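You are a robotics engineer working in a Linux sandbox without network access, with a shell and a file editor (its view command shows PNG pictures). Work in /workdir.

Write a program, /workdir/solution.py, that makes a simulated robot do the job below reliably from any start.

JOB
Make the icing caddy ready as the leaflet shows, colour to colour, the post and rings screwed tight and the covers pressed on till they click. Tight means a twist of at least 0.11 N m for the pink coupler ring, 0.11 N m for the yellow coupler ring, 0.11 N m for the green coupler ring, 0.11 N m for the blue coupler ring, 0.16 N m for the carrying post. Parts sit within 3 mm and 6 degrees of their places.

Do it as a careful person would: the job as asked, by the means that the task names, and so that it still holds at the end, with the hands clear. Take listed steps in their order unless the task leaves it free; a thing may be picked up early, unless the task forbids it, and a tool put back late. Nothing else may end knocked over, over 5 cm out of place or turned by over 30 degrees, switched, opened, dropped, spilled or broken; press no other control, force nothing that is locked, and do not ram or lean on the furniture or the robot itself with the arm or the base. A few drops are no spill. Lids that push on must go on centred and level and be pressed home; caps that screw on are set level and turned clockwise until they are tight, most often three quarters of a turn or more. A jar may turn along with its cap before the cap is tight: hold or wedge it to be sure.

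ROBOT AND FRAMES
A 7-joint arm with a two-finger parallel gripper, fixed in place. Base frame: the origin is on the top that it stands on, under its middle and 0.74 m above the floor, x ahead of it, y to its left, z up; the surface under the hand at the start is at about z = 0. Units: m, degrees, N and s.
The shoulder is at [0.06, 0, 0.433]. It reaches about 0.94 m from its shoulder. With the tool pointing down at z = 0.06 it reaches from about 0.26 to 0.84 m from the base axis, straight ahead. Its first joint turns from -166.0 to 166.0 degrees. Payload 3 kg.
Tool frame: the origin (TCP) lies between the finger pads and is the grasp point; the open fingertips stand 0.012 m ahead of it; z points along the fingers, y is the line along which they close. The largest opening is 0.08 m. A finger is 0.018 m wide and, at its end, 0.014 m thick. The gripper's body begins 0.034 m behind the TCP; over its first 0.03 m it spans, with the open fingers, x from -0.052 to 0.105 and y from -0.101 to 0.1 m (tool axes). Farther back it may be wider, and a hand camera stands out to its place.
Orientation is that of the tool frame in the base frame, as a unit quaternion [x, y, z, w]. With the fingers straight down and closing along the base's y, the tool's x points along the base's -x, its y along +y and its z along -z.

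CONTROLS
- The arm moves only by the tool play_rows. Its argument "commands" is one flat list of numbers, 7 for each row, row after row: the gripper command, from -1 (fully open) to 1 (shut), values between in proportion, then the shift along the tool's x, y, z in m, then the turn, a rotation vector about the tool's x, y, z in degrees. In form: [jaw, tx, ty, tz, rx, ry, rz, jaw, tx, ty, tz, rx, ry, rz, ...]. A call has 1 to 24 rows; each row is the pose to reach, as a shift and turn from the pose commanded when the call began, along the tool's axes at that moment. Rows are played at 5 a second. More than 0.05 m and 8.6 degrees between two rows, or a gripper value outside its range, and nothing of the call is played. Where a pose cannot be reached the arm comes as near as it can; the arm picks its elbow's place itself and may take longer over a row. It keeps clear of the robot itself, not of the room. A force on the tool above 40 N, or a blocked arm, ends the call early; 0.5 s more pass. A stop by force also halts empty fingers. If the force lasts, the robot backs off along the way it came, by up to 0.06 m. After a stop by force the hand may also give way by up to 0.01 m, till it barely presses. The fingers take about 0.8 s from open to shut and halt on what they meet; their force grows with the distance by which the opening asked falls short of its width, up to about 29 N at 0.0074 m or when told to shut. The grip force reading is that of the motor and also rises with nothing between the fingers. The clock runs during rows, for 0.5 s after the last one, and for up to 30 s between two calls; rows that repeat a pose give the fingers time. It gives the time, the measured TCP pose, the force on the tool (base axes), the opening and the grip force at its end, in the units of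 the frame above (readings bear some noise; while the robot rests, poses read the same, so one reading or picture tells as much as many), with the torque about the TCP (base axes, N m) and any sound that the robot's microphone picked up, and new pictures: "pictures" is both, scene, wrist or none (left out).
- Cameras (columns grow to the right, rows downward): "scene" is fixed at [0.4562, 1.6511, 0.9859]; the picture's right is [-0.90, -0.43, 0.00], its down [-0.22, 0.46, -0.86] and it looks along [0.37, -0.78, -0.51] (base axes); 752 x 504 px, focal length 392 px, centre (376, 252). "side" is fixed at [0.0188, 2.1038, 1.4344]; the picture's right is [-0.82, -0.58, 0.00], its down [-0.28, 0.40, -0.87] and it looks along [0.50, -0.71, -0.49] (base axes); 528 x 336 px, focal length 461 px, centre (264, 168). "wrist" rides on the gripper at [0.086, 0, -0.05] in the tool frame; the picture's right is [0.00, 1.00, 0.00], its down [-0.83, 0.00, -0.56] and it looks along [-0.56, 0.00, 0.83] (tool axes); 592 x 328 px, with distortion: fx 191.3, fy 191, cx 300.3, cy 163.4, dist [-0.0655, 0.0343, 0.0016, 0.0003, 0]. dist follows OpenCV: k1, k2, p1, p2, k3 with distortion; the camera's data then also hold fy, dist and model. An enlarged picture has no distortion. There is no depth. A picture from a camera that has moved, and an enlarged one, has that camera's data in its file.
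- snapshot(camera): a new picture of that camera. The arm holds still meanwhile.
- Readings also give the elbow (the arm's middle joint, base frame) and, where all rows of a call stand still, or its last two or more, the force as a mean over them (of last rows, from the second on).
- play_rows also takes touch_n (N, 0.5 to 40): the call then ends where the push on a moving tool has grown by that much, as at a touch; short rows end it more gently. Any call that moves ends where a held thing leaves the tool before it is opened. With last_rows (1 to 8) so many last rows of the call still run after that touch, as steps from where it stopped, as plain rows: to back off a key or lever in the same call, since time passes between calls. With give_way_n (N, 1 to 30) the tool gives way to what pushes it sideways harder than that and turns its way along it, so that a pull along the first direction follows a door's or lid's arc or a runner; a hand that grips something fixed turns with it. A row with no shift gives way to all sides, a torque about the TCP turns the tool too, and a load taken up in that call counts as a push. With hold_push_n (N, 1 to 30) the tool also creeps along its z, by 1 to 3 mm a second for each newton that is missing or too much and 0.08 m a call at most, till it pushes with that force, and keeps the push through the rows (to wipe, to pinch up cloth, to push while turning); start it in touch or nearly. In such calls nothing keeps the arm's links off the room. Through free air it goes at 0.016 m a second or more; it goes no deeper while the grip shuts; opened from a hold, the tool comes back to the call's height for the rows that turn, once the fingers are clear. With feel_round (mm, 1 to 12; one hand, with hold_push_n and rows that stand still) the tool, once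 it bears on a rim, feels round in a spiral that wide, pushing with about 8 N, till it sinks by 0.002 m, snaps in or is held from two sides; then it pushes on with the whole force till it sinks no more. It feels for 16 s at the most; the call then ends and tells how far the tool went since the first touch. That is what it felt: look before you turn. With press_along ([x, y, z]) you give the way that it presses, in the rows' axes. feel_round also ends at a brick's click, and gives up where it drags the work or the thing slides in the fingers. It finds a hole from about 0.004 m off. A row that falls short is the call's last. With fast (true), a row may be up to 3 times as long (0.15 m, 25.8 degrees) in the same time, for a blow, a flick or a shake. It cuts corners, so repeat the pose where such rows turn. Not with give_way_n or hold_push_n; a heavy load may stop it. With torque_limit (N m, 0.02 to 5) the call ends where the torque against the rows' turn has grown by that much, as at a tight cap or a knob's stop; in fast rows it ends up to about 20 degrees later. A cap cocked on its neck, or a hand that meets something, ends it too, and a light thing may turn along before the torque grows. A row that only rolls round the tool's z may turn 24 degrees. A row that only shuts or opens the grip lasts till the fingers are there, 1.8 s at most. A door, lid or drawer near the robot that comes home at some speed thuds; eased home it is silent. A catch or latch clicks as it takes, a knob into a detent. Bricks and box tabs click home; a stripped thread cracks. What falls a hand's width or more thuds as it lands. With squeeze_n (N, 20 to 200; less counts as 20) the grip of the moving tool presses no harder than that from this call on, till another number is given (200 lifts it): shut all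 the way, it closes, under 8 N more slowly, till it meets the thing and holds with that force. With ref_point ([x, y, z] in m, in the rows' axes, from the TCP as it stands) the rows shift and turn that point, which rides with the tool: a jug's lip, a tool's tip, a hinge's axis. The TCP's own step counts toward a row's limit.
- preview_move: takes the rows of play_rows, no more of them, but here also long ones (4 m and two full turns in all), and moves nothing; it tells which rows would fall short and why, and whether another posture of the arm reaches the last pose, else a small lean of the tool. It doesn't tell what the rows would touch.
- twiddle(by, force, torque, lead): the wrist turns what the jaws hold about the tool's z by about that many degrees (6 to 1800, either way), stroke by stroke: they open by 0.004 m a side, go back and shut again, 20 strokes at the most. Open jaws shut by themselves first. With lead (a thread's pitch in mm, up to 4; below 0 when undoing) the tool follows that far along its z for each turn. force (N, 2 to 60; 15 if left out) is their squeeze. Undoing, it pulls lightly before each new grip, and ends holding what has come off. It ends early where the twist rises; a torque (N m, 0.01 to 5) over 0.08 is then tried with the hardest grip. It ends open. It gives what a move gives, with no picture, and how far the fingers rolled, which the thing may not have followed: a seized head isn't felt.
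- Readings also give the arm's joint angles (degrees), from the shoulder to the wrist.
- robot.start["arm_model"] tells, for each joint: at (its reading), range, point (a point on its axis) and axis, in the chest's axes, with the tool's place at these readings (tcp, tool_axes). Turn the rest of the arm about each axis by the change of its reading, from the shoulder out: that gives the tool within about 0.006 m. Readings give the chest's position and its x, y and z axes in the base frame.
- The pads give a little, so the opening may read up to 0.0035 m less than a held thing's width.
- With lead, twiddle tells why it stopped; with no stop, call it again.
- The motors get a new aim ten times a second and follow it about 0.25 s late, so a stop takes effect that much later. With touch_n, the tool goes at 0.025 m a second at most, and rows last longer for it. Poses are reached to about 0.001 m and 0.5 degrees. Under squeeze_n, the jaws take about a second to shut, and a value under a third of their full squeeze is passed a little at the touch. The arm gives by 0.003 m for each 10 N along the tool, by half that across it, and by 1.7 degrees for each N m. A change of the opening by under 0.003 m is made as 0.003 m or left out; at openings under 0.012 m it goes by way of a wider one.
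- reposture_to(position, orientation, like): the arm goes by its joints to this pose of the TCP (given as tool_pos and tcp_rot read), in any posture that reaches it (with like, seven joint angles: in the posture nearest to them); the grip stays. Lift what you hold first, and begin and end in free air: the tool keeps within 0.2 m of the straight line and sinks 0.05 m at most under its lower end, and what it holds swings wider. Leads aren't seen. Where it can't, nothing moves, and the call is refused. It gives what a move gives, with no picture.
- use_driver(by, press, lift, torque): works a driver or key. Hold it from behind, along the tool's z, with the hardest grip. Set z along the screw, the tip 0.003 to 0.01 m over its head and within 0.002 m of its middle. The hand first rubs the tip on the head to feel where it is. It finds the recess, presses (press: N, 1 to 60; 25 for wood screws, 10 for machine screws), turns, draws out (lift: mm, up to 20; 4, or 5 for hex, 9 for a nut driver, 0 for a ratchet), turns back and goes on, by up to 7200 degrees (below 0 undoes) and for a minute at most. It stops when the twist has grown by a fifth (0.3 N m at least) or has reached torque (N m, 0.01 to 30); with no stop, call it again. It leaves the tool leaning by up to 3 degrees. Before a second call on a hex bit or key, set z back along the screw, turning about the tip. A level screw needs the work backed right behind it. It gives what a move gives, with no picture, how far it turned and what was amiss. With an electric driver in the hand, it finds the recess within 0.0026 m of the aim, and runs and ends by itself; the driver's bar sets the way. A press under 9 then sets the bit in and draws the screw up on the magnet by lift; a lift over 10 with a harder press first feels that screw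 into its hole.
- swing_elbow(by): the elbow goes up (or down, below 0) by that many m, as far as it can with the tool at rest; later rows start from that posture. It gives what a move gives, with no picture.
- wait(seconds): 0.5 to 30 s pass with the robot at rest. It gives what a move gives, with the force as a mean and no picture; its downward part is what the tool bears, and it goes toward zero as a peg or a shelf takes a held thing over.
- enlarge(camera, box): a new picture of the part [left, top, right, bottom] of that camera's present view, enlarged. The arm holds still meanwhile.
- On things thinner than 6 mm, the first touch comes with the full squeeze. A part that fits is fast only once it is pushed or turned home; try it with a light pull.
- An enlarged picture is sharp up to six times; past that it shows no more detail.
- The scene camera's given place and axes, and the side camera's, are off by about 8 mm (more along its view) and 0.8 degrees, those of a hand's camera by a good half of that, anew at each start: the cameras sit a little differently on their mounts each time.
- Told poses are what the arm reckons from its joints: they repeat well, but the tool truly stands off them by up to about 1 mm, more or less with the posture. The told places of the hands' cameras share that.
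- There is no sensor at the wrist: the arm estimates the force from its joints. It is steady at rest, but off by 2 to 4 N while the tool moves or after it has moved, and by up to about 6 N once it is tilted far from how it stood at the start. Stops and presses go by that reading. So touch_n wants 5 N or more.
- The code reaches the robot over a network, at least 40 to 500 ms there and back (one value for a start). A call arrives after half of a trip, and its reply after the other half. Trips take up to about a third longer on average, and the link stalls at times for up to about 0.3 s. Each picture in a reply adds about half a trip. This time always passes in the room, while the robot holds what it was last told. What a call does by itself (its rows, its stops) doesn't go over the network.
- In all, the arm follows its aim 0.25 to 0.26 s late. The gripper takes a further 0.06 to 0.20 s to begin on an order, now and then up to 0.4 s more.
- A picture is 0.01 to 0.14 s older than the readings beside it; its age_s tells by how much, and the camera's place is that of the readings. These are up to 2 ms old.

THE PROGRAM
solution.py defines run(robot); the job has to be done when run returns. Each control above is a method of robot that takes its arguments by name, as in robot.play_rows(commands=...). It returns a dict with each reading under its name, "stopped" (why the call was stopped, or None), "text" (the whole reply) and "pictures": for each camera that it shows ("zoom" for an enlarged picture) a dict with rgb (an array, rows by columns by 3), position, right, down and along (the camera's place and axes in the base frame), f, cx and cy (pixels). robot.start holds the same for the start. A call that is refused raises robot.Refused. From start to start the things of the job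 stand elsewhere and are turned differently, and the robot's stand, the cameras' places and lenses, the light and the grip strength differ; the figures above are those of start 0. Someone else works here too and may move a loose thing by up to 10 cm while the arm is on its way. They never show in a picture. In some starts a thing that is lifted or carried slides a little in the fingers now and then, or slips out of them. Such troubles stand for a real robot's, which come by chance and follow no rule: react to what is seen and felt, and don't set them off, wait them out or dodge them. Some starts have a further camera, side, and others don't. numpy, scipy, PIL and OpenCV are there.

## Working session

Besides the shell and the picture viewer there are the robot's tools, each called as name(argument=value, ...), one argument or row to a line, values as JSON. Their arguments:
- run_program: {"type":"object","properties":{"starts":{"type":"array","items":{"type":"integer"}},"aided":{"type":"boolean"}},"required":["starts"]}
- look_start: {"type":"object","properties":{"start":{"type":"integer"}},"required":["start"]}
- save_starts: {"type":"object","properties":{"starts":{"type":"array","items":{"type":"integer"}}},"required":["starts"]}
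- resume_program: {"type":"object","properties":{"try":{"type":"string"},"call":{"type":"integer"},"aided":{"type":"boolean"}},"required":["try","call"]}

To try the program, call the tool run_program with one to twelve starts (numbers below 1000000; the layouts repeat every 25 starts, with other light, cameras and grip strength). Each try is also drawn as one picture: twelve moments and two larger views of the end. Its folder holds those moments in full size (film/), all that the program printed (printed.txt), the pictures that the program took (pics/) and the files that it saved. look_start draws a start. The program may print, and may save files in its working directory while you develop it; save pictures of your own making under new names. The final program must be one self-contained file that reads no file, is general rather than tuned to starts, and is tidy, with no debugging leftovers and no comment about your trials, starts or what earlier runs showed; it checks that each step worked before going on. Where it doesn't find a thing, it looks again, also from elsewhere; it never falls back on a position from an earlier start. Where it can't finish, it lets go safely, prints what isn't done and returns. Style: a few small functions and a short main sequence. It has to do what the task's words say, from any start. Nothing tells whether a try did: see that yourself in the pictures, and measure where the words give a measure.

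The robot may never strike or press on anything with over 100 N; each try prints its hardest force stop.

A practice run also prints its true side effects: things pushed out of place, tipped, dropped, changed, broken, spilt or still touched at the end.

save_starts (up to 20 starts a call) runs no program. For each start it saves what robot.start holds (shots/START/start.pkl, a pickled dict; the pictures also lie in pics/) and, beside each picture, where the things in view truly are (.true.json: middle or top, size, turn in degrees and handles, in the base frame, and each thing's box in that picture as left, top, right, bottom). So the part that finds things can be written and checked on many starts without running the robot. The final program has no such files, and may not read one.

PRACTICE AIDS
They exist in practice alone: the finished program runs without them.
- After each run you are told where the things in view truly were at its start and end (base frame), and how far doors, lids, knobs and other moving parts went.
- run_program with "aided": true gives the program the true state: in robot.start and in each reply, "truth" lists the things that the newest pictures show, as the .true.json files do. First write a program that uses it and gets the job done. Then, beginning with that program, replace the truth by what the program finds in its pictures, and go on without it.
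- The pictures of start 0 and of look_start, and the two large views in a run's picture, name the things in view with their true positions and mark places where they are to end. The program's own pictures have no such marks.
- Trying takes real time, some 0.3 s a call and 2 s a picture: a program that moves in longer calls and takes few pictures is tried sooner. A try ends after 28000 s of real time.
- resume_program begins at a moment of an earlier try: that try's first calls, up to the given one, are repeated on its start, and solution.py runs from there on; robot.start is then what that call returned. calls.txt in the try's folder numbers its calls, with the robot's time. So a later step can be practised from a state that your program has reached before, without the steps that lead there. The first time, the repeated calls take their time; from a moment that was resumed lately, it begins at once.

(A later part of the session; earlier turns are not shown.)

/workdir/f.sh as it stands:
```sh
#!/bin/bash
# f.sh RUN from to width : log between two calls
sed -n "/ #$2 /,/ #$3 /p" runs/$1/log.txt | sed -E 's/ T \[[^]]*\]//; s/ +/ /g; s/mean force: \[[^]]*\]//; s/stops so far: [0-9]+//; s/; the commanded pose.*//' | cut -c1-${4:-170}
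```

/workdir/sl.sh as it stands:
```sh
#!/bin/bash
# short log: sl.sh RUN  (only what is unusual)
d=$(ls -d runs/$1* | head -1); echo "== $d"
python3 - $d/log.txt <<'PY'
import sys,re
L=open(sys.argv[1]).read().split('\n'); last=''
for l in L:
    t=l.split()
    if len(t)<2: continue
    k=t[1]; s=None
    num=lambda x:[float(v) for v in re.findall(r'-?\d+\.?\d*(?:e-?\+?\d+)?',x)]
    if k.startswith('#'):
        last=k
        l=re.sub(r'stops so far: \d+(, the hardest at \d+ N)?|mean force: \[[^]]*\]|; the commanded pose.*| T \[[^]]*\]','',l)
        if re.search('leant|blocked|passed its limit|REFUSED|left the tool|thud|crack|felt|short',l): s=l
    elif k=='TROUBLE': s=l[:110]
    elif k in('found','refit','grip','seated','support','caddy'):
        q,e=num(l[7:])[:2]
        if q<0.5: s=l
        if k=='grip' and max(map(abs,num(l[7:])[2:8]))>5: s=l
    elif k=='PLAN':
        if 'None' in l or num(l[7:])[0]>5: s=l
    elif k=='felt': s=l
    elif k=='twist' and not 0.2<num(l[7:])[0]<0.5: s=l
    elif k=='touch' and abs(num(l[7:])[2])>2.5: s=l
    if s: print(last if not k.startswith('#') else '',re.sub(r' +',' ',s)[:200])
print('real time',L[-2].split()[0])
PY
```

```bash
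cd /workdir && cat src/e_world.py src/k_seat.py src/l_main.py
```

```text
# ---------------------------------------------------------------- the table and what is on it

# The board's frame lies on the table, under the caddy's at the outset. Pegs are given as x, y, radius and top.
BOARD_X, BOARD_Y, BOARD_TOP = (-0.42, 0.42), (-0.187, 0.111), 0.014
PEGS = [(x, -0.124, 0.007, 0.018) for x in (-0.14, -0.085, -0.03, 0.025)] + [(-0.28, -0.135, 0.004, 0.03)]
STUD = (0, 0, 0.004, CADDY_TOP + 0.014)
LEAFLET_HALF, LEAFLET_DEPTH, LEAFLET_TOP = 0.21, 0.149, 0.257
LEAFLET_CORNERS = np.array([(-LEAFLET_HALF, 0, 0), (LEAFLET_HALF, 0, 0), (LEAFLET_HALF, LEAFLET_DEPTH, LEAFLET_TOP),
                            (-LEAFLET_HALF, LEAFLET_DEPTH, LEAFLET_TOP)])
SAFE_Y = -0.09  # nearer than this to the table's front edge, a round part could easily roll off
SEARCH_X, SEARCH_Y, TILE = (-0.68, 0.66), (-0.22, 0.34), 0.04
MAP_CORNER, MAP_SIZE = np.array([-0.9, -0.4]), np.array([1700, 1000])


# For each kind of part: how high its foot ends above the caddy's top, how far above that it first
# meets what it goes on, and how far above that it rests before it is screwed or pressed home.
Seat = collections.namedtuple("Seat", "height entry rest")
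SEATS = {"post": Seat(0, 16 * MM, 5 * MM), "bottle": Seat(-22 * MM, 22 * MM, 0), "tip": Seat(69.5 * MM, 9.5 * MM, 0),
         "ring": Seat(57.3 * MM, 47 * MM, 5 * MM), "cover": Seat(74.6 * MM, 30 * MM, 0.9 * MM)}
REVERSIBLE = ("ring", "cover")
PLACES = {kind: ("middle",) if kind == "post" else COLOURS for kind in SEATS}


class Part:
    """A part of the kit. It has a place once it is on the caddy, and is done once it is fast there."""

    def __init__(self, kind, colour, frame):
        self.kind, self.colour, self.frame, self.shape = kind, colour, frame, SHAPES[kind]
        self.place, self.done, self.moves, self.doubtful = None, False, 0, kind in REVERSIBLE

    def __str__(self):
        return f"{self.colour} {self.kind}" if self.colour else self.kind

    @property
    def middle(self):
        return carry(self.frame, self.shape.middle)


class Relief:
    """The height of whatever stands on each square millimetre of the table."""

    def __init__(self, board, heights):
        self.board, self.heights, self.widened = board, heights, {0: heights}

    @staticmethod
    def bare(board, caddy, leaflet):
        """The relief of the board, the caddy and the robot's plate: without and with the leaflet that overhangs it."""
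        x, y = np.meshgrid(*[corner + np.arange(size) * MM for corner, size in zip(MAP_CORNER, MAP_SIZE)])
        points = carry(board, np.stack([x, y, 0 * x], -1))
        x, y, _ = np.moveaxis(carry(inverse(leaflet), points), -1, 0)
        sheet = (np.abs(x) < LEAFLET_HALF) * LEAFLET_TOP * np.maximum(0, 1 - np.abs(y / LEAFLET_DEPTH - 1))
        heights = PLATE[2] * (np.abs(points) < PLATE).all(-1)
        for frame, (left, right), (front, back), top, pegs in ((board, BOARD_X, BOARD_Y, BOARD_TOP, PEGS),
                                                               (caddy, CADDY_X, CADDY_Y, CADDY_TOP, [STUD])):
            x, y, _ = np.moveaxis(carry(inverse(frame), points), -1, 0)
            heights[(x > left) & (x < right) & (y > front) & (y < back)] = top
            for peg_x, peg_y, radius, peg_top in pegs:
                heights[np.hypot(x - peg_x, y - peg_y) < radius] = peg_top
        return [Relief(board, layer.astype(np.float32)) for layer in (heights, np.maximum(heights, sheet))]

    def cells(self, points):
        local = (points[..., :2] - self.board[:2, 3]) @ self.board[:2, :2]
        cells = np.clip((local - MAP_CORNER) / MM + 0.5, 0, MAP_SIZE - 1).astype(np.int32)
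        return cells[..., 1], cells[..., 0]

    def with_parts(self, parts):
        heights = self.heights.copy()
        for part in parts:
            points = carry(part.frame, part.shape.skin)
            np.maximum.at(heights, self.cells(points), points[:, 2].astype(np.float32))
        return Relief(self.board, heights)

    def top(self, points, margin=0):
        """The greatest height within so many mm of each point."""
        if margin not in self.widened:
            reached = max(done for done in self.widened if done < margin)
            heights = self.widened[reached]
            for step in np.diff([*range(reached, margin, 4), margin]):
                heights = cv2.dilate(heights, disc(step))
            self.widened[margin] = heights
        return self.widened[margin][self.cells(points)]

    def room(self, frames, cloud, margins, beneath):
        """The widest of some sideways margins, in mm, that a cloud of points keeps in each frame."""
        room, left = np.zeros(len(frames)), np.arange(len(frames))
        points = carry(frames.astype(np.float32), cloud.astype(np.float32))
        for margin in margins:
            clear = (points[..., 2] - self.top(points, margin) > beneath).all(1)
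            left, points = left[clear], points[clear]
            room[left] = margin
        return room


class World:
    """What is known of the table: the board, the caddy, the leaflet and the parts."""

    def __init__(self, caddy, leaflet, hue, pockets):
        self.caddy, self.leaflet, self.hue, self.pockets = caddy, leaflet, hue, pockets
        self.board = pose(caddy[:3, 3] * [1, 1, 0]) @ turn(Z, heading(caddy[:3, 0]))
        self.floor, self.fixed = Relief.bare(self.board, caddy, leaflet)
        self.parts, self.blanks = [], []

    def move_caddy(self, caddy):
        """Takes note of a new pose of the caddy and of all that is on it."""
        for part in self.parts:
            if part.place:
                part.frame = caddy @ inverse(self.caddy) @ part.frame
        self.caddy = caddy
        self.floor, self.fixed = Relief.bare(self.board, caddy, self.leaflet)

    def home(self, kind, place):
        """Where a kind of part ends at a place: on the stud, in a pocket or on the bottle there."""
        home = self.caddy @ pose([self.pockets.get(place, 0), 0, SEATS[kind].height])
        if kind != "bottle" and (bottle := self.placed("bottle", place)):
            home[:2, 3] = bottle.frame[:2, 3]
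        return home

    def placed(self, kind, place):
        return next((part for part in self.parts if (part.kind, part.place) == (kind, place)), None)

    def align(self, place, frame):
        """Moves all the parts at a place sideways to where one of them was seen."""
        for part in self.parts:
            if part.place == place:
                part.frame = shifted(part.frame, (frame - part.frame)[:3, 3] * [1, 1, 0])

    def loose(self):
        return [part for part in self.parts if not part.place]

    def forget(self, part):
        """Strikes off a part that is not where it was thought to be."""
        self.parts.remove(part)
        self.blanks.append(part)

    def relief(self, without=(), filled=False):
        """The relief without some parts, and maybe with the caddy as it will be when it is filled."""
        coming = [Part(kind, None, self.home(kind, place)) for kind in ("post", "bottle", "cover")
                  for place in PLACES[kind] if filled]
        return self.fixed.with_parts([part for part in self.parts if part not in without] + coming)

    def fixtures(self, whole_caddy):
        """Clouds whose hulls cover the things that could be mistaken for parts."""
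        caddy = [np.vstack([rectangle(CADDY_X, CADDY_Y, z) for z in (BOARD_TOP - CADDY_TOP, 0)])]
        pegs = [np.vstack([around(np.arange(0, 360, 30), radius, z) for z in (BOARD_TOP, top)]) + [x, y, 0]
                for x, y, radius, top in PEGS]
        return ([carry(self.leaflet, LEAFLET_CORNERS)] + [carry(self.board, cloud) for cloud in pegs]
                + [carry(self.caddy, cloud) for cloud in (caddy if whole_caddy else LABELS)])

    def off_the_edge(self, poses):
        """A dense way, bent so that it keeps away from the table's front edge between its ends."""
        y, ramp = carry(inverse(self.board), poses[:, :3, 3])[:, 1], 3 * MM * np.arange(len(poses))
        least = np.minimum(y[0] + ramp, y[-1] + ramp[::-1]).clip(None, SAFE_Y)
        return shifted(poses, np.outer(np.maximum(0, least - y), self.board[:3, 1]))

    def tiles(self):
        """The middles of the tiles in which to search, on the floor."""
        centres = carry(self.board, grid(np.arange(*SEARCH_X, TILE), np.arange(*SEARCH_Y, TILE), [0]))
        return centres + Z * self.floor.top(centres).clip(0, CADDY_TOP)[:, None]


# ---------------------------------------------------------------- putting parts in their places

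SUPPORTS = {"tip": "bottle", "ring": "tip", "cover": "tip"}

# For what is screwed: how high above its foot and how wide it is gripped, its thread's pitch in mm,
# and the twist in N m that counts as tight.
Thread = collections.namedtuple("Thread", "height width pitch twist")
THREADS = {"post": Thread(116 * MM, 32 * MM, 1.25, 0.16), "ring": Thread(20.5 * MM, 35 * MM, 2.5, 0.11)}


def see_placed(world, view, part, guess, leeway):
    """Fits as much of a part on the caddy as shows above its pocket or its ring."""
    ring = part.kind == "tip" and world.placed("ring", part.place)
    level = ring.frame[2, 3] + ring.shape.length if ring else CADDY_TOP
    shape = part.shape.above(level + 2 * MM - guess[2, 3])
    return fit([view], shape, guess, leeway, FINE, [in_front_of(world, view, part)])


def see_home(world, view, kind, place):
    """A part's home as a picture shows it, by the edges of what the part goes on."""
    if kind not in SUPPORTS:
        leeway = (2 * MM, 2 * MM, MM, 0.05, 0.05, 0.2)
        found = fit([view], CADDY, world.caddy, leeway, FINE, [view.covered_by(world.parts)])
        dbg("caddy", found.quality, found.evidence, (found.frame - world.caddy)[:3, 3] * 1e3)  #D
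        if found.evidence < -8:
            raise Trouble("the caddy is not where it was")
        return found.frame @ inverse(world.caddy) @ world.home(kind, place)
    support = world.placed(SUPPORTS[kind], place)
    found = see_placed(world, view, support, support.frame, (1.5 * MM, 1.5 * MM, 0.2 * MM, 0.2, 0.2, 2))
    dbg("support", support, found.quality, found.evidence, (found.frame - support.frame)[:3, 3] * 1e3)  #D
    if found.evidence < -8:
        support.done = False
        raise Trouble(f"the {support} is not in its place")
    if found.evidence > 3:
        world.align(place, found.frame)
    return world.home(kind, place)


def hand_for(cell, goal):
    """The tool's pose that brings the held part to a pose, turning it as little as may be."""
    now, square = cell.arm.tool @ cell.grip, goal @ spins("bottle")
    goal = square[norm(turn_between(now, square)).argmin()] if cell.held.kind == "bottle" else spun_like(goal, now)
    return goal @ inverse(cell.grip)


def lower_onto(cell, plan):
    """Lines the held part up over its place, lowers it till it rests there and lets go."""
    arm, part, seat = cell.arm, cell.held, SEATS[plan.part.kind]
    entry = Z * (seat.entry - seat.rest)
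    cell.travel(shifted(plan.put.hand, entry + Z * 16 * MM), plan.put.joints)
    view = cell.picture((arm.tool @ cell.grip)[:3, 3], part.shape.length + 0.08)
    see_grip(cell, view)
    hand = hand_for(cell, shifted(see_home(cell.world, view, part.kind, plan.place), Z * seat.rest))
    check_room(cell, hand, plan.put)
    arm.reach(shifted(hand, entry + Z * 5 * MM))
    arm.sounds = ""
    arm.lower(hand, 5 * MM)
    dbg("touch", (arm.tool - hand)[:3, 3] * 1e3, arm.reply["ft_force"])  #D
    if (arm.tool - hand)[2, 3] > 4 * MM:
        arm.move(shifted(hand, Z * ((arm.tool - hand)[2, 3] + 3 * MM)))
        arm.lower(hand, 5 * MM)
        dbg("felt again", (arm.tool - hand)[:3, 3] * 1e3)  #D
    if (arm.tool - hand)[2, 3] > 4 * MM:
        arm.play([arm.tool] * 3, hold_push_n=8, feel_round=3, press_along=(-arm.tool[2, :3]).tolist())
        dbg("felt", (arm.tool - hand)[:3, 3] * 1e3)  #D
    if (arm.tool - hand)[2, 3] > 4 * MM:
        arm.move(shifted(arm.tool, entry))
        raise Trouble(f"the {part} did not go into its place")
    part.place = plan.place
    let_go(cell)


def views_of(cell, part):
    """Pictures of a placed part: from where the hand is and then, once the caddy is checked, from other sides."""
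    yield cell.picture(part.middle, part.shape.length + 0.05)
    cell.check_caddy()
    axes = cell.world.caddy[:3, :3]
    for side in (1, -1):
        directions = [axes @ (x, side * y, 1) for y in (0.6, 0.3) for x in (0, -0.3, 0.3)]
        if view := cell.look(part.middle, directions, 0.25, part.shape.length + 0.05, across=axes[:, 0]):
            yield view


def inspect(cell, part):
    """Makes sure that a part stands upright at its place, and tells how far above its home."""
    world, rest = cell.world, SEATS[part.kind].rest
    for view in views_of(cell, part):
        home = spun_like(world.home(part.kind, part.place), part.frame)
        fits = [see_placed(world, view, part, shifted(home, Z * height), (3 * MM, 3 * MM, 3 * MM, 3, 3, 3))
                for height in {0, rest}]
        found = max(fits, key=lambda one: one.evidence)
        *aside, height = (found.frame - home)[:3, 3]
        dbg("seated", part, found.quality, found.evidence, (found.frame - home)[:3, 3] * 1e3, lean(found.frame))  #D
        at_home = norm(aside) < 3.5 * MM and -3 * MM < height < rest + 3 * MM and lean(found.frame) < 5
        if found.quality > 0.45 and at_home:
            part.frame = spun_like(shifted(home, Z * np.clip(height, 0, rest)), found.frame)
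            if part.kind != "post":
                world.align(part.place, found.frame)
            return height
    part.place, part.done, part.frame = None, False, found.frame
    if found.quality < 0.45:
        world.forget(part)
    raise Trouble(f"the {part} is not in its place")


def free_turn(cell, hand, opening):
    """The pose and joints from which the open hand can turn farthest clockwise, and by how much."""
    hands = hand @ turn(Z, np.arange(0, 360, 7.5))
    costs, joints = hand_costs(cell.arm.kinematics, cell.world.relief(), hands, opening)
    goes_on = np.isfinite(costs + np.roll(costs, -1)) & (np.abs(joints - np.roll(joints, -1, 0))[:, 6] < 20)
    steps = np.cumprod([np.roll(goes_on, -count) for count in range(36)], 0).sum(0)
    if steps.max() < 4:
        raise Trouble("there is no room to turn")
    first = np.argmax(steps - np.abs(joints - cell.arm.joints).sum(1) / 1000 - np.minimum(costs, 9) / 20)
    return hands[first], joints[first], 7.5 * steps[first]


def turn_back(arm, start, opening):
    """Opens, turns back to the start of a stroke and grips again. Tells how long the stroke was."""
    angle = wrap(-turn_between(start, arm.tool)[2] - 135) + 135
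    arm.set_width(opening)
    poses = [arm.tool, *start @ turn(Z, spaced(angle, 0, 22)), start, start, start]
    arm.play(poses, [arm.jaw] * (len(poses) - 2) + [1, 1])
    arm.jaw = 1.0
    arm.check_free()
    return angle


def twist_felt(arm, opening):
    """Turns on slowly and opens: tells how much twist the part bore."""
    borne = arm.play(arm.tool @ turn(Z, [5, 10, 15, 20, 25, 25]))["ft_torque"][2]
    arm.open(opening)
    dbg("twist", borne - arm.reply["ft_torque"][2])  #D
    return borne - arm.reply["ft_torque"][2]


def screw(cell, part):
    """Turns a part clockwise, stroke by stroke, till it has borne the twist that is asked for several times.

    The twist is a noisy reading; the farther the fingers have turned past the thread's end, the fewer proofs it takes.
    """
    arm, thread, home = cell.arm, THREADS[part.kind], cell.world.home(part.kind, part.place)
    opening, to_go = thread.width + 9 * MM, 360 * (part.frame - home)[2, 3] / (thread.pitch * MM)
    hand = pose([*part.frame[:2, 3], home[2, 3] + thread.height]) @ hand_down(0)
    start, joints, stroke = free_turn(cell, hand, opening)
    arm.set_width(opening)
    cell.travel(start, joints)
    arm.shut()
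    resists, proofs, limit = False, 0, 0.28
    while abs(arm.width - thread.width) < 4.5 * MM:
        if resists:
            twist = twist_felt(arm, opening)
            resists = twist > 0.06
            proofs += twist > thread.twist + 0.04
            if to_go > 0 and not resists:
                proofs, limit = 0, min(1, limit + 0.1)
            if proofs >= (3 + min(0, to_go) / 180 if to_go < 20 else 5):
                return arm.withdraw(opening)
            to_go -= turn_back(arm, start, opening)
        else:
            arm.play(arm.tool @ turn(Z, spaced(0, stroke, 15)[1:]), hold_push_n=4, torque_limit=limit)
            stopped = bool(arm.reply["stopped"])
            to_go -= max(turn_back(arm, start, opening), 10)
            proofs, resists = proofs + stopped, stopped or to_go < -45
            dbg("screw", part, stroke, to_go)  #D
    raise Trouble(f"the fingers lost the {part} before it was tight")


def press(cell, part):
    """Presses a cover down with the shut fingertips till it clicks."""
    arm = cell.arm
    hands = pose(carry(part.frame, Z * part.shape.length) + Z * 18 * MM) @ hand_down(ALL_ROUND)
    costs, joints = hand_costs(arm.kinematics, cell.world.relief(), hands, 0)
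    best = np.argmin(costs + np.abs(joints - arm.joints).sum(1) / 150)
    arm.set_width(0)
    cell.travel(hands[best], joints[best])
    for depth in np.arange(10, 26, 2.5) * MM:
        if home := "snap" in arm.sounds or arm.reply["ft_force"][2] > 32:
            break
        arm.move(shifted(hands[best], -Z * depth), 2 * MM)
    dbg("pressed", part, depth, arm.sounds, arm.reply["ft_force"])  #D
    arm.reach(shifted(hands[best], Z * 0.02))
    arm.open(0.05)
    if not home:
        raise Trouble(f"the {part} did not click")


def make_fast(cell, part):
    """Checks that a part sits in its place, and screws or presses it home if it is of that kind."""
    inspect(cell, part)
    if SEATS[part.kind].rest:
        (press if part.kind == "cover" else screw)(cell, part)
        if inspect(cell, part) > 2.5 * MM:
            raise Trouble(f"the {part} stands too high")
    part.done = True
    if part.kind == "post":
        cell.check_caddy()


# ---------------------------------------------------------------- the job

MOST_STEPS, MOST_TROUBLES = 200, 35


def carry_out(cell, plan):
    dbg("PLAN", plan.part, plan.place, plan.cost, plan.grip.tilt, plan.grip.width, plan.pick.opening, plan.part.middle, lean(plan.part.frame))  #D
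    if plan.part.doubtful and 60 < lean(plan.part.frame) < 120:
        return look_into(cell, plan.part)
    pick(cell, plan)
    (lower_onto if plan.place else shift_aside if plan.grip.rough else set_down)(cell, plan)


def next_plan(cell, kind, places):
    """A move toward filling one of some places with a kind of part."""
    world = cell.world
    if kind == "post" and (plan := choose_move(cell, [(part, None) for part in hemmed_in_later(cell)])):
        return plan
    if all(part.kind != kind for part in world.loose()):
        cell.find_missing()
    parts = sorted((part for part in world.loose() if part.kind == kind),
                   key=lambda part: (part.moves // 4, lean(part.frame) < 45, norm(part.middle - world.caddy[:3, 3])))
    if plan := choose_move(cell, [(part, part.colour or places[0]) for part in parts]):
        return plan
    for part in parts:
        world.forget(part)
    raise DeadEnd(f"no {kind} was found that the hand can take")


def take_step(cell):
    """Does the next thing that is due in the leaflet's order. Tells whether there is more to do."""
    world = cell.world
    for kind, places in PLACES.items():
        parts = {place: world.placed(kind, place) for place in places}
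        if unfinished := [part for part in parts.values() if part and not part.done]:
            make_fast(cell, unfinished[0])
            return True
        if empty := [place for place in places if not parts[place]]:
            carry_out(cell, next_plan(cell, kind, empty))
            return True
    look_over(cell)
    return False


def look_over(cell):
    """Takes the hand well clear of the caddy and checks that all still stands."""
    world = cell.world
    cell.look(world.caddy[:3, 3] + Z * 0.08, [world.caddy[:3, :3] @ (0, y, 1) for y in (0.4, 0.2, 0)], 0.36, 0.3,
              rolls=(90, 270), across=world.caddy[:3, 0])
    for part in [part for part in world.parts if part.kind in ("post", "cover")]:
        inspect(cell, part)


def recover(cell, trouble):
    """Gets the hand empty after a trouble and looks at how things now lie."""
    cell.arm.kinematics.shunned.append(cell.goal)
    empty_hand(cell)
    scene = cell.arm.tool[:3, 3]
    cell.check_caddy()
    if not isinstance(trouble, DeadEnd):
        cell.look_round(scene)
    cell.find_missing()


def assemble(cell):
    """Takes step after step, recovering from troubles, till all is done or nothing more can be."""
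    troubles, upset = 0, None
    for _ in range(MOST_STEPS):
        try:
            save_state(cell, "step", upset=bool(upset))  #D
            if cell.world is None:
                cell.find_bearings()
                cell.find_missing()
            elif upset:
                recover(cell, upset)
            elif take_step(cell):
                troubles = max(0, troubles - 2)
            else:
                return
            upset = None
        except (Trouble, cell.robot.Refused) as trouble:
            dbg("TROUBLE", trouble)  #D
            print("Trouble:", trouble)
            troubles, upset = troubles + (10 if isinstance(trouble, DeadEnd) else 1), trouble
            if troubles > MOST_TROUBLES:
                return


def left_undone(world):
    return [f"{kind} ({place})" for kind, places in PLACES.items() for place in places
            if not (world and (part := world.placed(kind, place)) and part.done)]


def run(robot):
    robot = Logged(robot)  #D
    cell = resumed(robot)  #F cell = Cell(robot)
    assemble(cell)
    if undone := left_undone(cell.world):
        with contextlib.suppress(Trouble, robot.Refused):
            empty_hand(cell)
        print("Not done:", ", ".join(undone))
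    else:
        print("The caddy is ready.")
```

```bash
cd /workdir && ./sl.sh 030_start44 | cut -c1-170; grep -n "yellow ring" runs/030_start44/log.txt | cut -c1-150 | tail -22
```

```text
== runs/030_start44
  13 #6 play 11r j-1.00 [-124.5 18.5 -85.7] [ 5.4 14.2 16.7] -> t12.5 [450. 529.2 400. ] F [0.7, 1.4, -0.7] w80.0 q [ 49 60 2 27 10 125 38] out of reach, approached as fa
  16 #9 play 17r j-1.00 [ 229.2 -114. 89.2] [-12.8 -32.6 -18.3] -> t15.4 [459.1 526.2 335.5] F [0.3, 2.6, -1.5] w80.0 q [ 47 65 7 28 5 122 40] out of reach, approached as
  17 #10 play 4r j-1.00 [ 36. -14.2 -50.9] [-0. -0. -0.] -> t16.4 [458.7 525.3 345.9] F [0.2, 0.2, 0.0] w80.0 q [ 47 65 7 27 5 124 40] out of reach, approached as far as 
#46  179 PLAN yellow cover None 4.15 90 0.039 0.043 [0.18 0.4 0.03] 90
#49  208 PLAN yellow cover None 4.15 90 0.039 0.043 [0.18 0.4 0.03] 90
#66  258 PLAN post None 5.99 75 0.012 0.024 [0.36 0.24 0.02] 82.5
#216  720 refit tip 0.0326 -39.7 [11.46 -1.15 0.36] [-1.3 -1.28 -1.25]
#216  720 TROUBLE the tip is no longer where it was
#226  742 found tip 0.433 2.57 [0.61 0.23 0.03] 3.32e-05 0
#265  863 PLAN yellow ring None 2.45 -105 0.035 0.047 [0. 0.52 0.02] 90
#269  879 PLAN yellow ring None 2.45 -105 0.035 0.047 [0. 0.52 0.02] 90
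#293  957 TROUBLE things lie otherwise than was planned for
#320  1041 TROUBLE things lie otherwise than was planned for
#347  1128 grip yellow ring 0.615 19.6 [ 0.03 -0.04 -2.51] [-6. -3.49 -0. ]
#360  1167 TROUBLE the yellow ring is not in its place
#370  1189 found yellow ring 0.362 -12.9 [0.35 0.44 0.06] 90 0
#370  1189 found yellow ring 0.0301 -16.6 [0.39 0.53 0.03] 141 0
#391  1228 found yellow ring 0.482 6.23 [0.07 0.57 0.03] 90 0
#391  1228 found yellow ring 0.42 4.55 [0.15 0.53 0.06] 80.9 0
#412  1266 found yellow ring 0.271 -11.8 [0.26 0.43 0.06] 90 0
#449  1449 twist 0.04
#456  1486 twist 0.58
#459  1499 twist 0.61
#491  1651 twist 0.76
#494  1665 twist 0.7
#524  1787 twist 0.09
#527  1801 twist -0.01
#536  1891 twist 0.56
#539  1903 twist 0.51
#561  1939 found yellow ring 0.45 4.42 [0.07 0.57 0.03] 90 0
#561  1939 found yellow ring 0 0 [-0.07 0.34 0.02] 90 0
#583  1976 found yellow ring 0.224 -16.7 [0.09 0.56 0.03] 90 0
#583  1976 TROUBLE no ring was found that the hand can take
#606  2018 found yellow ring 0.329 -5.08 [0.08 0.56 0.02] 180 0
#606  2018 found yellow ring 0.173 -15.7 [0.26 0.42 0.05] 0.000754 0
#628  2062 found yellow ring 0.256 -12.6 [0.26 0.43 0.06] 90 0
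#649  2100 found yellow ring 0.402 0.225 [0.07 0.57 0.03] 90 0
#649  2100 found yellow ring 0.261 -13.7 [0.26 0.41 0.06] 90 0
#671  2144 found yellow ring 0.271 -10.8 [0.26 0.43 0.06] 90 0
#671  2144 TROUBLE no ring was found that the hand can take
#694  2185 found yellow ring 0.439 2.4 [0.08 0.56 0.02] 180 0
#694  2185 found yellow ring 0 0 [-0.08 0.33 0.02] 90 0
#715  2226 found yellow ring 0.137 -27.6 [0.27 0.42 0.06] 90 0
#737  2267 found yellow ring 0.406 0.403 [0.08 0.56 0.02] 180 0
#737  2267 found yellow ring 0.257 -12.3 [-0.01 0.39 0.02] 90 0
#758  2303 found yellow ring 0.316 -14.3 [0.27 0.42 0.06] 90 0
#758  2303 TROUBLE no ring was found that the hand can take
#782  2344 found yellow ring 0.484 7.69 [0.07 0.57 0.03] 90 0
#782  2344 found yellow ring 0.257 -12.6 [-0.03 0.38 0.02] 90 0
#805  2388 found yellow ring 0.236 -29.2 [0.27 0.4 0.06] 90 0
#826  2426 found yellow ring 0.414 0.909 [0.08 0.56 0.02] 180 0
#826  2426 found yellow ring 0.284 -7.76 [0.26 0.42 0.05] 0.000916 0
#848  2467 found yellow ring 0.159 -29.7 [0.27 0.42 0.06] 38 0
#848  2467 TROUBLE no ring was found that the hand can take
real time 2470
883:  2062 found yellow ring 0.51 14.8 [0.07 0.57 0.03] 90 0
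884:  2062 found yellow ring 0.256 -12.6 [0.26 0.43 0.06] 90 0
907:  2100 found yellow ring 0.402 0.225 [0.07 0.57 0.03] 90 0
908:  2100 found yellow ring 0.261 -13.7 [0.26 0.41 0.06] 90 0
931:  2144 found yellow ring 0.563 22.1 [0.07 0.57 0.03] 90 0
932:  2144 found yellow ring 0.271 -10.8 [0.26 0.43 0.06] 90 0
959:  2185 found yellow ring 0.439 2.4 [0.08 0.56 0.02] 180 0
960:  2185 found yellow ring 0 0 [-0.08  0.33  0.02] 90 0
982:  2226 found yellow ring 0.585 18.5 [0.07 0.57 0.03] 90 0
983:  2226 found yellow ring 0.137 -27.6 [0.27 0.42 0.06] 90 0
1007:  2267 found yellow ring 0.406 0.403 [0.08 0.56 0.02] 180 0
1008:  2267 found yellow ring 0.257 -12.3 [-0.01  0.39  0.02] 90 0
1030:  2303 found yellow ring 0.573 23 [0.07 0.57 0.03] 90 0
1031:  2303 found yellow ring 0.316 -14.3 [0.27 0.42 0.06] 90 0
1059:  2344 found yellow ring 0.484 7.69 [0.07 0.57 0.03] 90 0
1060:  2344 found yellow ring 0.257 -12.6 [-0.03  0.38  0.02] 90 0
1084:  2388 found yellow ring 0.653 25 [0.08 0.57 0.03] 90 0
1085:  2388 found yellow ring 0.236 -29.2 [0.27 0.4  0.06] 90 0
1108:  2426 found yellow ring 0.414 0.909 [0.08 0.56 0.02] 180 0
1109:  2426 found yellow ring 0.284 -7.76 [0.26 0.42 0.05] 0.000916 0
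1132:  2467 found yellow ring 0.596 26.5 [0.07 0.57 0.03] 90 0
1133:  2467 found yellow ring 0.159 -29.7 [0.27 0.42 0.06] 38 0
```

```bash
cd /workdir && cat src/b_arm.py | sed -n 75,165p; cat src/h_cell.py
```

```text
    def headroom(self, joints, relief):
        """How far the links could sink before they came too near the things on the table."""
        points = self.link_points(joints)
        return np.min([points[..., 2] - relief.top(points, margin) - np.sqrt(70 ** 2 - (margin - 10) ** 2) * MM
                       for margin in (20, 40, 50, 60, 70)], (0, 2))


class Arm:
    """Moves the tool to poses in the base frame and keeps the newest readings."""

    def __init__(self, robot):
        self.robot, self.kinematics = robot, Kinematics(robot.start)
        self.jaw, self.sounds = -1.0, ""
        self.read(robot.start)

    def read(self, reply):
        self.reply = reply
        self.sounds += reply["text"].partition("heard:")[2]
        self.tool = pose(reply["tool_pos"], Rotation.from_quat(reply["tcp_rot"]).as_matrix())
        self.joints, self.width = np.array(reply["joint angles"]), reply["width"]
        return reply

    def play(self, poses, jaws=None, **options):
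        """Plays tool poses as rows, over several calls if need be, until one is stopped."""
        jaws = jaws or [self.jaw] * len(poses)
        for first in range(0, len(poses), 24):
            changes = inverse(self.tool) @ np.array(poses[first:first + 24])
            rows = np.column_stack([jaws[first:first + 24], changes[:, :3, 3], turn_between(np.eye(4), changes)])
            if self.read(self.robot.play_rows(commands=rows.ravel().tolist(), **options))["stopped"]:
                break
        return self.reply

    def move(self, goal, step=0.04, **options):
        return self.play([*line_of_poses(self.tool, goal, step), goal, goal], **options)

    def lower(self, goal, beyond):
        """Comes down to a pose and a little beyond it, slowly at the end, till the hand feels a touch."""
        near, last = shifted(goal, Z * 4 * MM), shifted(goal, -Z * beyond)
        self.play([*line_of_poses(self.tool, near, 3 * MM), *line_of_poses(near, last, 1.2 * MM), last], touch_n=7)

    def reach(self, goal, step=0.04):
        """Goes straight to a pose through free air."""
        for _ in range(3):
            self.move(goal, step)
            self.check_free()
            if self.off(goal) < 3 * MM:
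                return
        raise OutOfReach(f"the arm fell short of a pose ({self.reply['stopped']})")

    def check_free(self):
        if self.reply["stopped"] and "reach" not in self.reply["stopped"]:
            raise Trouble(f"the arm was stopped on its way ({self.reply['stopped']})")
        if norm(self.reply["ft_force"]) > 14:
            raise Trouble("the hand presses on something")

    def off(self, goal):
        return apart(self.tool, goal)

    def swing(self, goal, joints):
        """Goes by the joints to a pose in a given posture, or at least lifts the elbow if the tool is there."""
        orientation = Rotation.from_matrix(goal[:3, :3]).as_quat().tolist()
        like = self.kinematics.solve(goal[None], joints)[0][0].tolist()
        try:
            self.read(self.robot.reposture_to(position=goal[:3, 3].tolist(), orientation=orientation, like=like))
            self.check_free()
        except self.robot.Refused as refusal:
            if self.off(goal) > 0.03:
                raise OutOfReach(f"the arm found no way to a pose ({refusal})") from None
            self.read(self.robot.swing_elbow(by=0.3))

    def set_width(self, width):
        """Sets the opening that the fingers take during the next rows."""
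        self.jaw = float(np.clip(1 - width / 0.04, -1, 1))

    def open(self, width):
        self.set_width(width)
        self.play([self.tool] * 2)

    def shut(self):
        self.jaw = 1.0
        self.play([self.tool] * 2)

    def withdraw(self, width, rise=0.05):
        """Opens the fingers and rises."""
        self.set_width(width)
        goal = shifted(self.tool, Z * rise)
        self.play([self.tool, self.tool, *line_of_poses(self.tool, goal, 0.02), goal, goal])
        self.check_free()


# ---------------------------------------------------------------- going about and looking

WANTED = ([("bottle", colour) for colour in COLOURS] + [("post", None)]
          + [(kind, colour) for kind in ("ring", "cover") for colour in COLOURS] + [("tip", None)] * 4)
TOOL_CLOUD = np.vstack(box_points(HAND, 20 * MM) + finger_clouds(0.08, 0.02) + finger_clouds(0, 0.02))
ALL_ROUND = np.arange(0, 360, 15)

# The camera's roll, and its slant along and across the caddy, in the pictures that correct its mount.
CALIBRATION_VIEWS = ((270, 0, 0), (270, 0, -0.5), (270, 0, 0.35), (180, -0.4, -0.1), (90, 0, -0.4), (0, 0.4, -0.1))


def even_rows(poses, pace):
    """Poses along a dense way, about a pace apart and turned no more than rows may be."""
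    steps = np.maximum(norm(np.diff(poses[:, :3, 3], axis=0)) / pace, norm(turn_between(poses[:-1], poses[1:])) / 5.5)
    kept = np.flatnonzero(np.diff(np.floor(np.append(0, np.cumsum(steps)))))
    stops = poses[np.unique([0, *kept + 1, len(poses) - 1])]
    return [row for first, last in zip(stops, stops[1:]) for row in line_of_poses(first, last, 0.043)]


class Cell:
    """The robot at its table: it finds its bearings, travels without touching and looks at things."""

    def __init__(self, robot):
        self.robot, self.arm = robot, Arm(robot)
        self.mount = Mount(robot.start["pictures"]["wrist"], self.arm.tool)
        self.world = self.held = self.grip = self.plan = None
        self.goal = self.arm.tool

    def heights_needed(self, way, poses):
        """How high the tool has to be at each pose of a way to pass over everything."""
        if self.world is None:
            return np.full(len(poses), 0.4)
        relief, cloud, spare = self.world.relief([self.held]), TOOL_CLOUD, 0.025
        if self.held:
            cloud = np.vstack([cloud, carry(self.grip, self.held.shape.skin[::20])])
            spare += self.held.shape.length * self.plan.grip.rough
        points = carry(poses, cloud)
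        lacks = np.maximum(relief.top(points, 15) + spare, 0 if self.held else 0.13) - points[..., 2]
        return poses[:, 2, 3] + np.maximum(lacks.max(1), 0.04 - self.arm.kinematics.headroom(way, relief))

    def keep_posture(self, goal, joints):
        """Brings an arm that has strayed back to a planned pose and posture, high enough for its sag meanwhile."""
        arm, kinematics = self.arm, self.arm.kinematics
        leeway = 6 + 200 * max(0, kinematics.headroom(joints[None], self.world.relief())[0]) if self.world else 90
        if arm.off(goal) > 0.03 or abs(arm.joints - joints)[2] > leeway:
            way = np.linspace(arm.joints, kinematics.solve(goal[None], joints)[0][0], 15)
            poses = kinematics.chain(way)[0]
            sag = np.clip((self.heights_needed(way, poses) - poses[:, 2, 3]).max(), 0, 0.15)
            if sag > 4 * MM:
                arm.move(shifted(arm.tool, Z * sag))
            arm.swing(shifted(goal, Z * sag), joints)

    def travel(self, goal, joints):
        """Rises, crosses over leg by leg as the joints would take it, and comes straight down to a pose."""
        arm, self.goal = self.arm, goal
        way = np.linspace(arm.joints, joints, 3 + int(np.abs(joints - arm.joints).max()))
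        poses, shares = arm.kinematics.chain(way)[0], np.linspace(0, 1, len(way))[:, None]
        poses[:, :3, 3] += (1 - shares) * (arm.tool - poses[0])[:3, 3] + shares * (goal - poses[-1])[:3, 3]
        if self.held:
            poses = self.world.off_the_edge(poses)
        pace = 0.013 if self.held and self.held.kind == "cover" else 0.03
        heights = np.maximum(poses[:, 2, 3], ndimage.maximum_filter1d(self.heights_needed(way, poses), 15))
        poses[:, 2, 3] = np.minimum(np.maximum.accumulate(heights), np.maximum.accumulate(heights[::-1])[::-1])
        stops = np.linspace(0, len(way) - 1, 2 + len(even_rows(poses, pace)) // 22).astype(int)
        for first, last in zip(stops, stops[1:]):
            leg = poses[first:last + 1]
            rise = [*line_of_poses(arm.tool, leg[0], 0.04), leg[0], leg[0]] if arm.off(leg[0]) > 3 * MM else []
            arm.play([*rise, *even_rows(leg, pace), leg[-1], leg[-1]])
            arm.check_free()
            self.keep_posture(leg[-1], way[last])
        if arm.off(goal) > 3 * MM:
            arm.reach(goal)

    def picture(self, target, size):
        """An enlarged picture that takes in so large a thing at a point."""
        local = carry(inverse(self.arm.tool), target)
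        zoom = np.clip(1.7 * norm(local - self.mount.told[:3, 3]) / size, 1, 5)
        reply = self.robot.enlarge(camera="wrist", box=self.mount.box(local, zoom))
        return View(reply["pictures"]["zoom"], self.mount, self.arm.width)

    def look(self, target, directions, distance, size, rolls=ALL_ROUND, across=X):
        """A picture of a point from the first of some directions that suits the arm, or None."""
        options = grid(range(len(directions)), rolls, (12, 22, 32))
        back = unit(np.array(directions, float))[options[:, 0].astype(int)]
        right = unit(np.cross(across, back))
        eyes = pose(target + distance * back, np.stack([np.cross(right, -back), right, -back], -1))
        hands = eyes @ turn(Z, options[:, 1]) @ turn(Y, options[:, 2]) @ pose(-self.mount.told[:3, 3])
        relief = self.world.relief() if self.world else Relief(np.eye(4), np.zeros(MAP_SIZE[::-1], np.float32))
        costs, joints = hand_costs(self.arm.kinematics, relief, hands, 0.08)
        costs[relief.room(hands, TOOL_CLOUD, (15,), 0.02) == 0] = np.inf
        costs += options[:, 0] + np.abs(joints - self.arm.joints).sum(1) / 150 + np.abs(options[:, 2] - 22) / 30
        for _ in range(3):
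            if np.isfinite(costs[best := costs.argmin()]):
                with contextlib.suppress(OutOfReach):
                    self.travel(hands[best], joints[best])
                    return self.picture(target, size)
                costs[apart(hands, hands[best]) < 0.15] = np.inf
        return None

    def look_down(self, target, distance=0.42, size=0.28, **how):
        """A picture from above, or from nearer the robot where the arm cannot get there."""
        inward = -unit(target * [1, 1, 0])
        return self.look(target, [Z + slant * inward for slant in (0, 0.15, 0.3, 0.5, 0.8)], distance, size, **how)

    def find_bearings(self):
        """Finds the caddy and the leaflet, and corrects the camera's mount on the way."""
        ahead, views, self.mount.correction = heading(self.arm.tool[:3, 3]), [], np.eye(4)
        for bearing in ahead + np.array([0, -45, 45, -90, 90]):
            target = around(bearing, 0.55)
            wide = self.look_down(target, 0.6, 1.1, rolls=(-20, 0, 20), across=-unit(target))
            if wide and (found := spot_caddy(wide)).quality > 0.6:
                break
        else:
            raise Trouble("the caddy was not found")
        caddy = found.frame
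        for roll, x, y in CALIBRATION_VIEWS:
            views.append(self.look(caddy[:3, 3], [caddy[:3, :3] @ (x, y, 1)], 0.4, 0.28,
                                   rolls=roll + np.arange(-30, 31, 15), across=caddy[:3, 0]))
        if len(views := [view for view in views if view]) < 3:
            raise Trouble("the caddy could not be seen from enough sides")
        caddy = calibrate(views, caddy)
        board = shifted(caddy, -Z * caddy[2, 3])
        wood = views[0].project(carry(board, grid(spaced(-0.2, 0.2, 0.01), (-0.1, -0.08, 0.07), [BOARD_TOP])))
        hue = np.median(views[0].sample(wood[None], views[0].hsv)[..., 0])
        self.world = World(caddy, spot_leaflet([wide] + views, board).frame, hue, read_labels(views[0], caddy, hue))

    def check_caddy(self):
        """Looks whether the caddy has been pushed along the board, and takes note if so."""
        world = self.world
        if view := self.look_down(world.caddy[:3, 3], 0.4, 0.3, rolls=(90, 270), across=world.caddy[:3, 0]):
            hidden = view.covered_by(world.parts)
            found = refind_caddy(view, world.caddy, hidden)
            guess = (found if found.quality > 0.6 else spot_caddy(view)).frame
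            found = fit([view], CADDY, shifted(guess, Z * (world.caddy - guess)[2, 3]), hidden=[hidden])
            dbg("checked caddy", found.quality, found.evidence, (found.frame - world.caddy)[:3, 3] * 1e3, turn_between(world.caddy, found.frame))  #D
            if found.quality > 0.5 and apart(found.frame, world.caddy) > 1.2 * MM:
                world.move_caddy(found.frame)

    def missing(self):
        return list((collections.Counter(WANTED)
                     - collections.Counter((part.kind, part.colour) for part in self.world.parts)).elements())

    def take_stock(self, views, eager):
        """Brings the list of loose parts up to date from pictures taken from above; if eager, faint finds count too."""
        world = self.world
        fixtures = world.fixtures(whole_caddy=not (eager or world.blanks))
        finder = Finder(views, world, [view.cover(fixtures, 2 * MM) for view in views])
        for part in sorted(world.parts, key=lambda part: not part.place):
            if not part.place and any(view.shows(view.project(part.middle), border=40) for view in views):
                found = finder.near(part, [part.frame])
                if found.quality > 0.45:
                    part.frame = found.frame
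                elif found.evidence < -3:
                    world.parts.remove(part)
                    continue
            finder.leave_out(part)
        for (kind, colour), count in collections.Counter(self.missing()).items():
            for found in finder.search(kind, colour, world.tiles(), count + bool(world.blanks)):
                part = Part(kind, colour, found.frame)
                doubts = sum(other.kind == kind and norm(other.middle - part.middle) < 0.01 for other in world.blanks)
                dbg("found", part, found.quality, found.evidence, part.middle, lean(part.frame), doubts)  #D
                alone = all(norm(other.middle - part.middle) > 0.02 for other in world.parts)
                plain = found.quality > 0.38 + 0.07 * min(doubts, 3 if found.evidence < 40 else 1)
                plain &= eager or found.evidence > 15
                if alone and plain and (kind, colour) in self.missing():
                    world.parts.append(part)
                    finder.leave_out(part)

    def scan(self, middle, offsets, eager=False):
        """Takes stock from above some points of the board."""
        axes = self.world.board[:3, :3]
        targets = [[*middle[:2], BOARD_TOP] + axes[:, :2] @ offset for offset in offsets]
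        views = [view for target in targets if (view := self.look_down(target, rolls=(0, 180), across=axes[:, 0]))]
        if views:
            self.take_stock(views, eager)

    def find_missing(self):
        """While parts are missing, looks over the whole table in a zigzag, and then in the opposite one."""
        for side in (1, -1):
            if self.missing():
                zigzag = [(0.47 - 0.11 * index, 0.01 + side * 0.05 * (-1) ** index) for index in range(10)]
                self.scan(self.world.board[:3, 3], zigzag, eager=side < 0)

    def look_round(self, point):
        self.scan(point, [(0, 0.06), (0.03, -0.07), (-0.05, 0)])
```

```bash
cd /workdir && ./f.sh 030_start44 283 360 200 | grep -v "play [0-9][0-9]r\|repo\|STATE\|options" | cut -c1-200 | sed -E 's/ q \[[^]]*\]//' | grep -n "" | sed -n '1,200p' | grep -v " play .*j-\| play [0-9]r j0" | cut -d: -f2- | head -70
```

```text
 930 #286 pic
 930 refit yellow ring 0.674 21.9 [-0.06 0.61 0. ] [ 0. -0. -0.6]
 937 #289 play 2r j1.00 [-0. -0. -0.] [ 0. 0. -0.] -> t712.9 [471.6 159.1 34.1] F [-0.9, -1.6, 1.3] w33.6 
 956 #292 play 3r j1.00 [ 6.1 -0.4 7.2] [-0.1 -0.1 -0.1] -> t724.3 [334.8 369.3 185. ] F [-2.3, -0.5, 0.6] w33.6 
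 956 #293 pic
 956 grip yellow ring 0.706 27.6 [-0.12 -0.05 -1.72] [-4.38 -1.39 0.04]
 957 support tip 0.8 26 [-0.63 -0.41 -0.1 ]
 957 TROUBLE things lie otherwise than was planned for
 959 #294 play 3r j1.00 [-12.2 0. -15.9] [-0. -0. 0.] -> t725.9 [335.2 369.6 204.5] F [-0.9, 0.7, -0.9] w33.6 
 992 #301 pic
 992 checked caddy 0.894 79.5 [ 0.19 -0.49 0. ] [ 0. -0. 0.08]
 997 #303 pic
 1000 #305 pic
 1003 #307 pic
 1003 PLAN yellow ring yellow 3.85 37.5 0.035 0.047 [0.47 0.17 0.03] 90
 1007 #309 pic
 1007 refit yellow ring 0.717 38.6 [ 0.82 0.47 -0. ] [-0. -0. 0.13]
 1008 PLAN yellow ring yellow 3.85 37.5 0.035 0.047 [0.47 0.17 0.03] 90
 1014 #312 pic
 1014 refit yellow ring 0.674 22.7 [-0.86 0.45 0. ] [ 0. 0. -0.12]
 1020 #315 play 2r j1.00 [ 0. 0. -0.] [ 0. -0. -0.] -> t776.3 [469.5 158.8 33.6] F [0.0, -0.1, 0.4] w33.6 
 1040 #319 play 3r j1.00 [ 6.1 -0.5 8.5] [0. 0.1 0.1] -> t790.5 [335.1 370.7 184.7] F [-1.2, -0.1, -1.1] w33.6 
 1041 #320 pic
 1041 grip yellow ring 0.687 25.5 [ 0. -0.25 -1.23] [-1.67 -4.35 -0.02]
 1041 support tip 0.784 24.9 [ 0.58 0.45 -0.05]
 1041 TROUBLE things lie otherwise than was planned for
 1043 #321 play 3r j1.00 [-12.2 -0. -15.9] [ 0. -0. 0.] -> t792.0 [335.2 370.8 204.7] F [1.1, 1.6, -2.2] w33.6 
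 1077 #328 pic
 1078 checked caddy 0.893 79.8 [ 0.21 -0.66 -0. ] [0. 0. 0.11]
 1082 #330 pic
 1085 #332 pic
 1088 #334 pic
 1088 PLAN yellow ring yellow 4.18 37.5 0.035 0.047 [0.47 0.17 0.03] 90
 1092 #336 pic
 1093 refit yellow ring 0.72 39 [ 0.73 0.58 -0. ] [-0. -0. 0.1]
 1093 PLAN yellow ring yellow 4.18 37.5 0.035 0.047 [0.47 0.17 0.03] 90
 1099 #339 pic
 1099 refit yellow ring 0.675 20.6 [-0.64 0.25 0. ] [ 0. 0. -0.02]
 1107 #342 play 2r j1.00 [0. 0. 0.] [-0. 0. 0.] -> t844.5 [465.9 155.8 33.3] F [-0.2, -2.0, 1.0] w34.0 
 1127 #346 play 3r j1.00 [ 8.2 -0.3 10.1] [ 0.2 -0.3 0. ] -> t858.0 [335.6 369.5 187.4] F [-0.5, 0.5, 0.2] w34.0 
 1128 #347 pic
 1128 grip yellow ring 0.615 19.6 [ 0.03 -0.04 -2.51] [-6. -3.49 -0. ]
 1128 support tip 0.842 34.5 [-0.11 -0.48 -0.1 ]
 1130 #348 play 3r j1.00 [6.3 0.5 5.9] [-0.2 -6.7 0.2] -> t859.7 [335.6 368.3 178.7] F [-1.1, -0.8, -0.6] w34.0 
 1139 touch [0.85 0.12 0.47] [0.1, -0.8, 0.2]
 1143 #351 pic
 1143 seated yellow ring 0.671 28.8 [-0.52 0.89 7.84] 7.83
 1150 #354 pic
 1150 checked caddy 0.928 85.5 [ 0.22 -0.02 -0. ] [-0. -0. 0.04]
 1159 #357 pic
 1159 seated yellow ring 0.759 41.7 [0.04 1.15 7.02] 7.41
 1167 #360 pic
```

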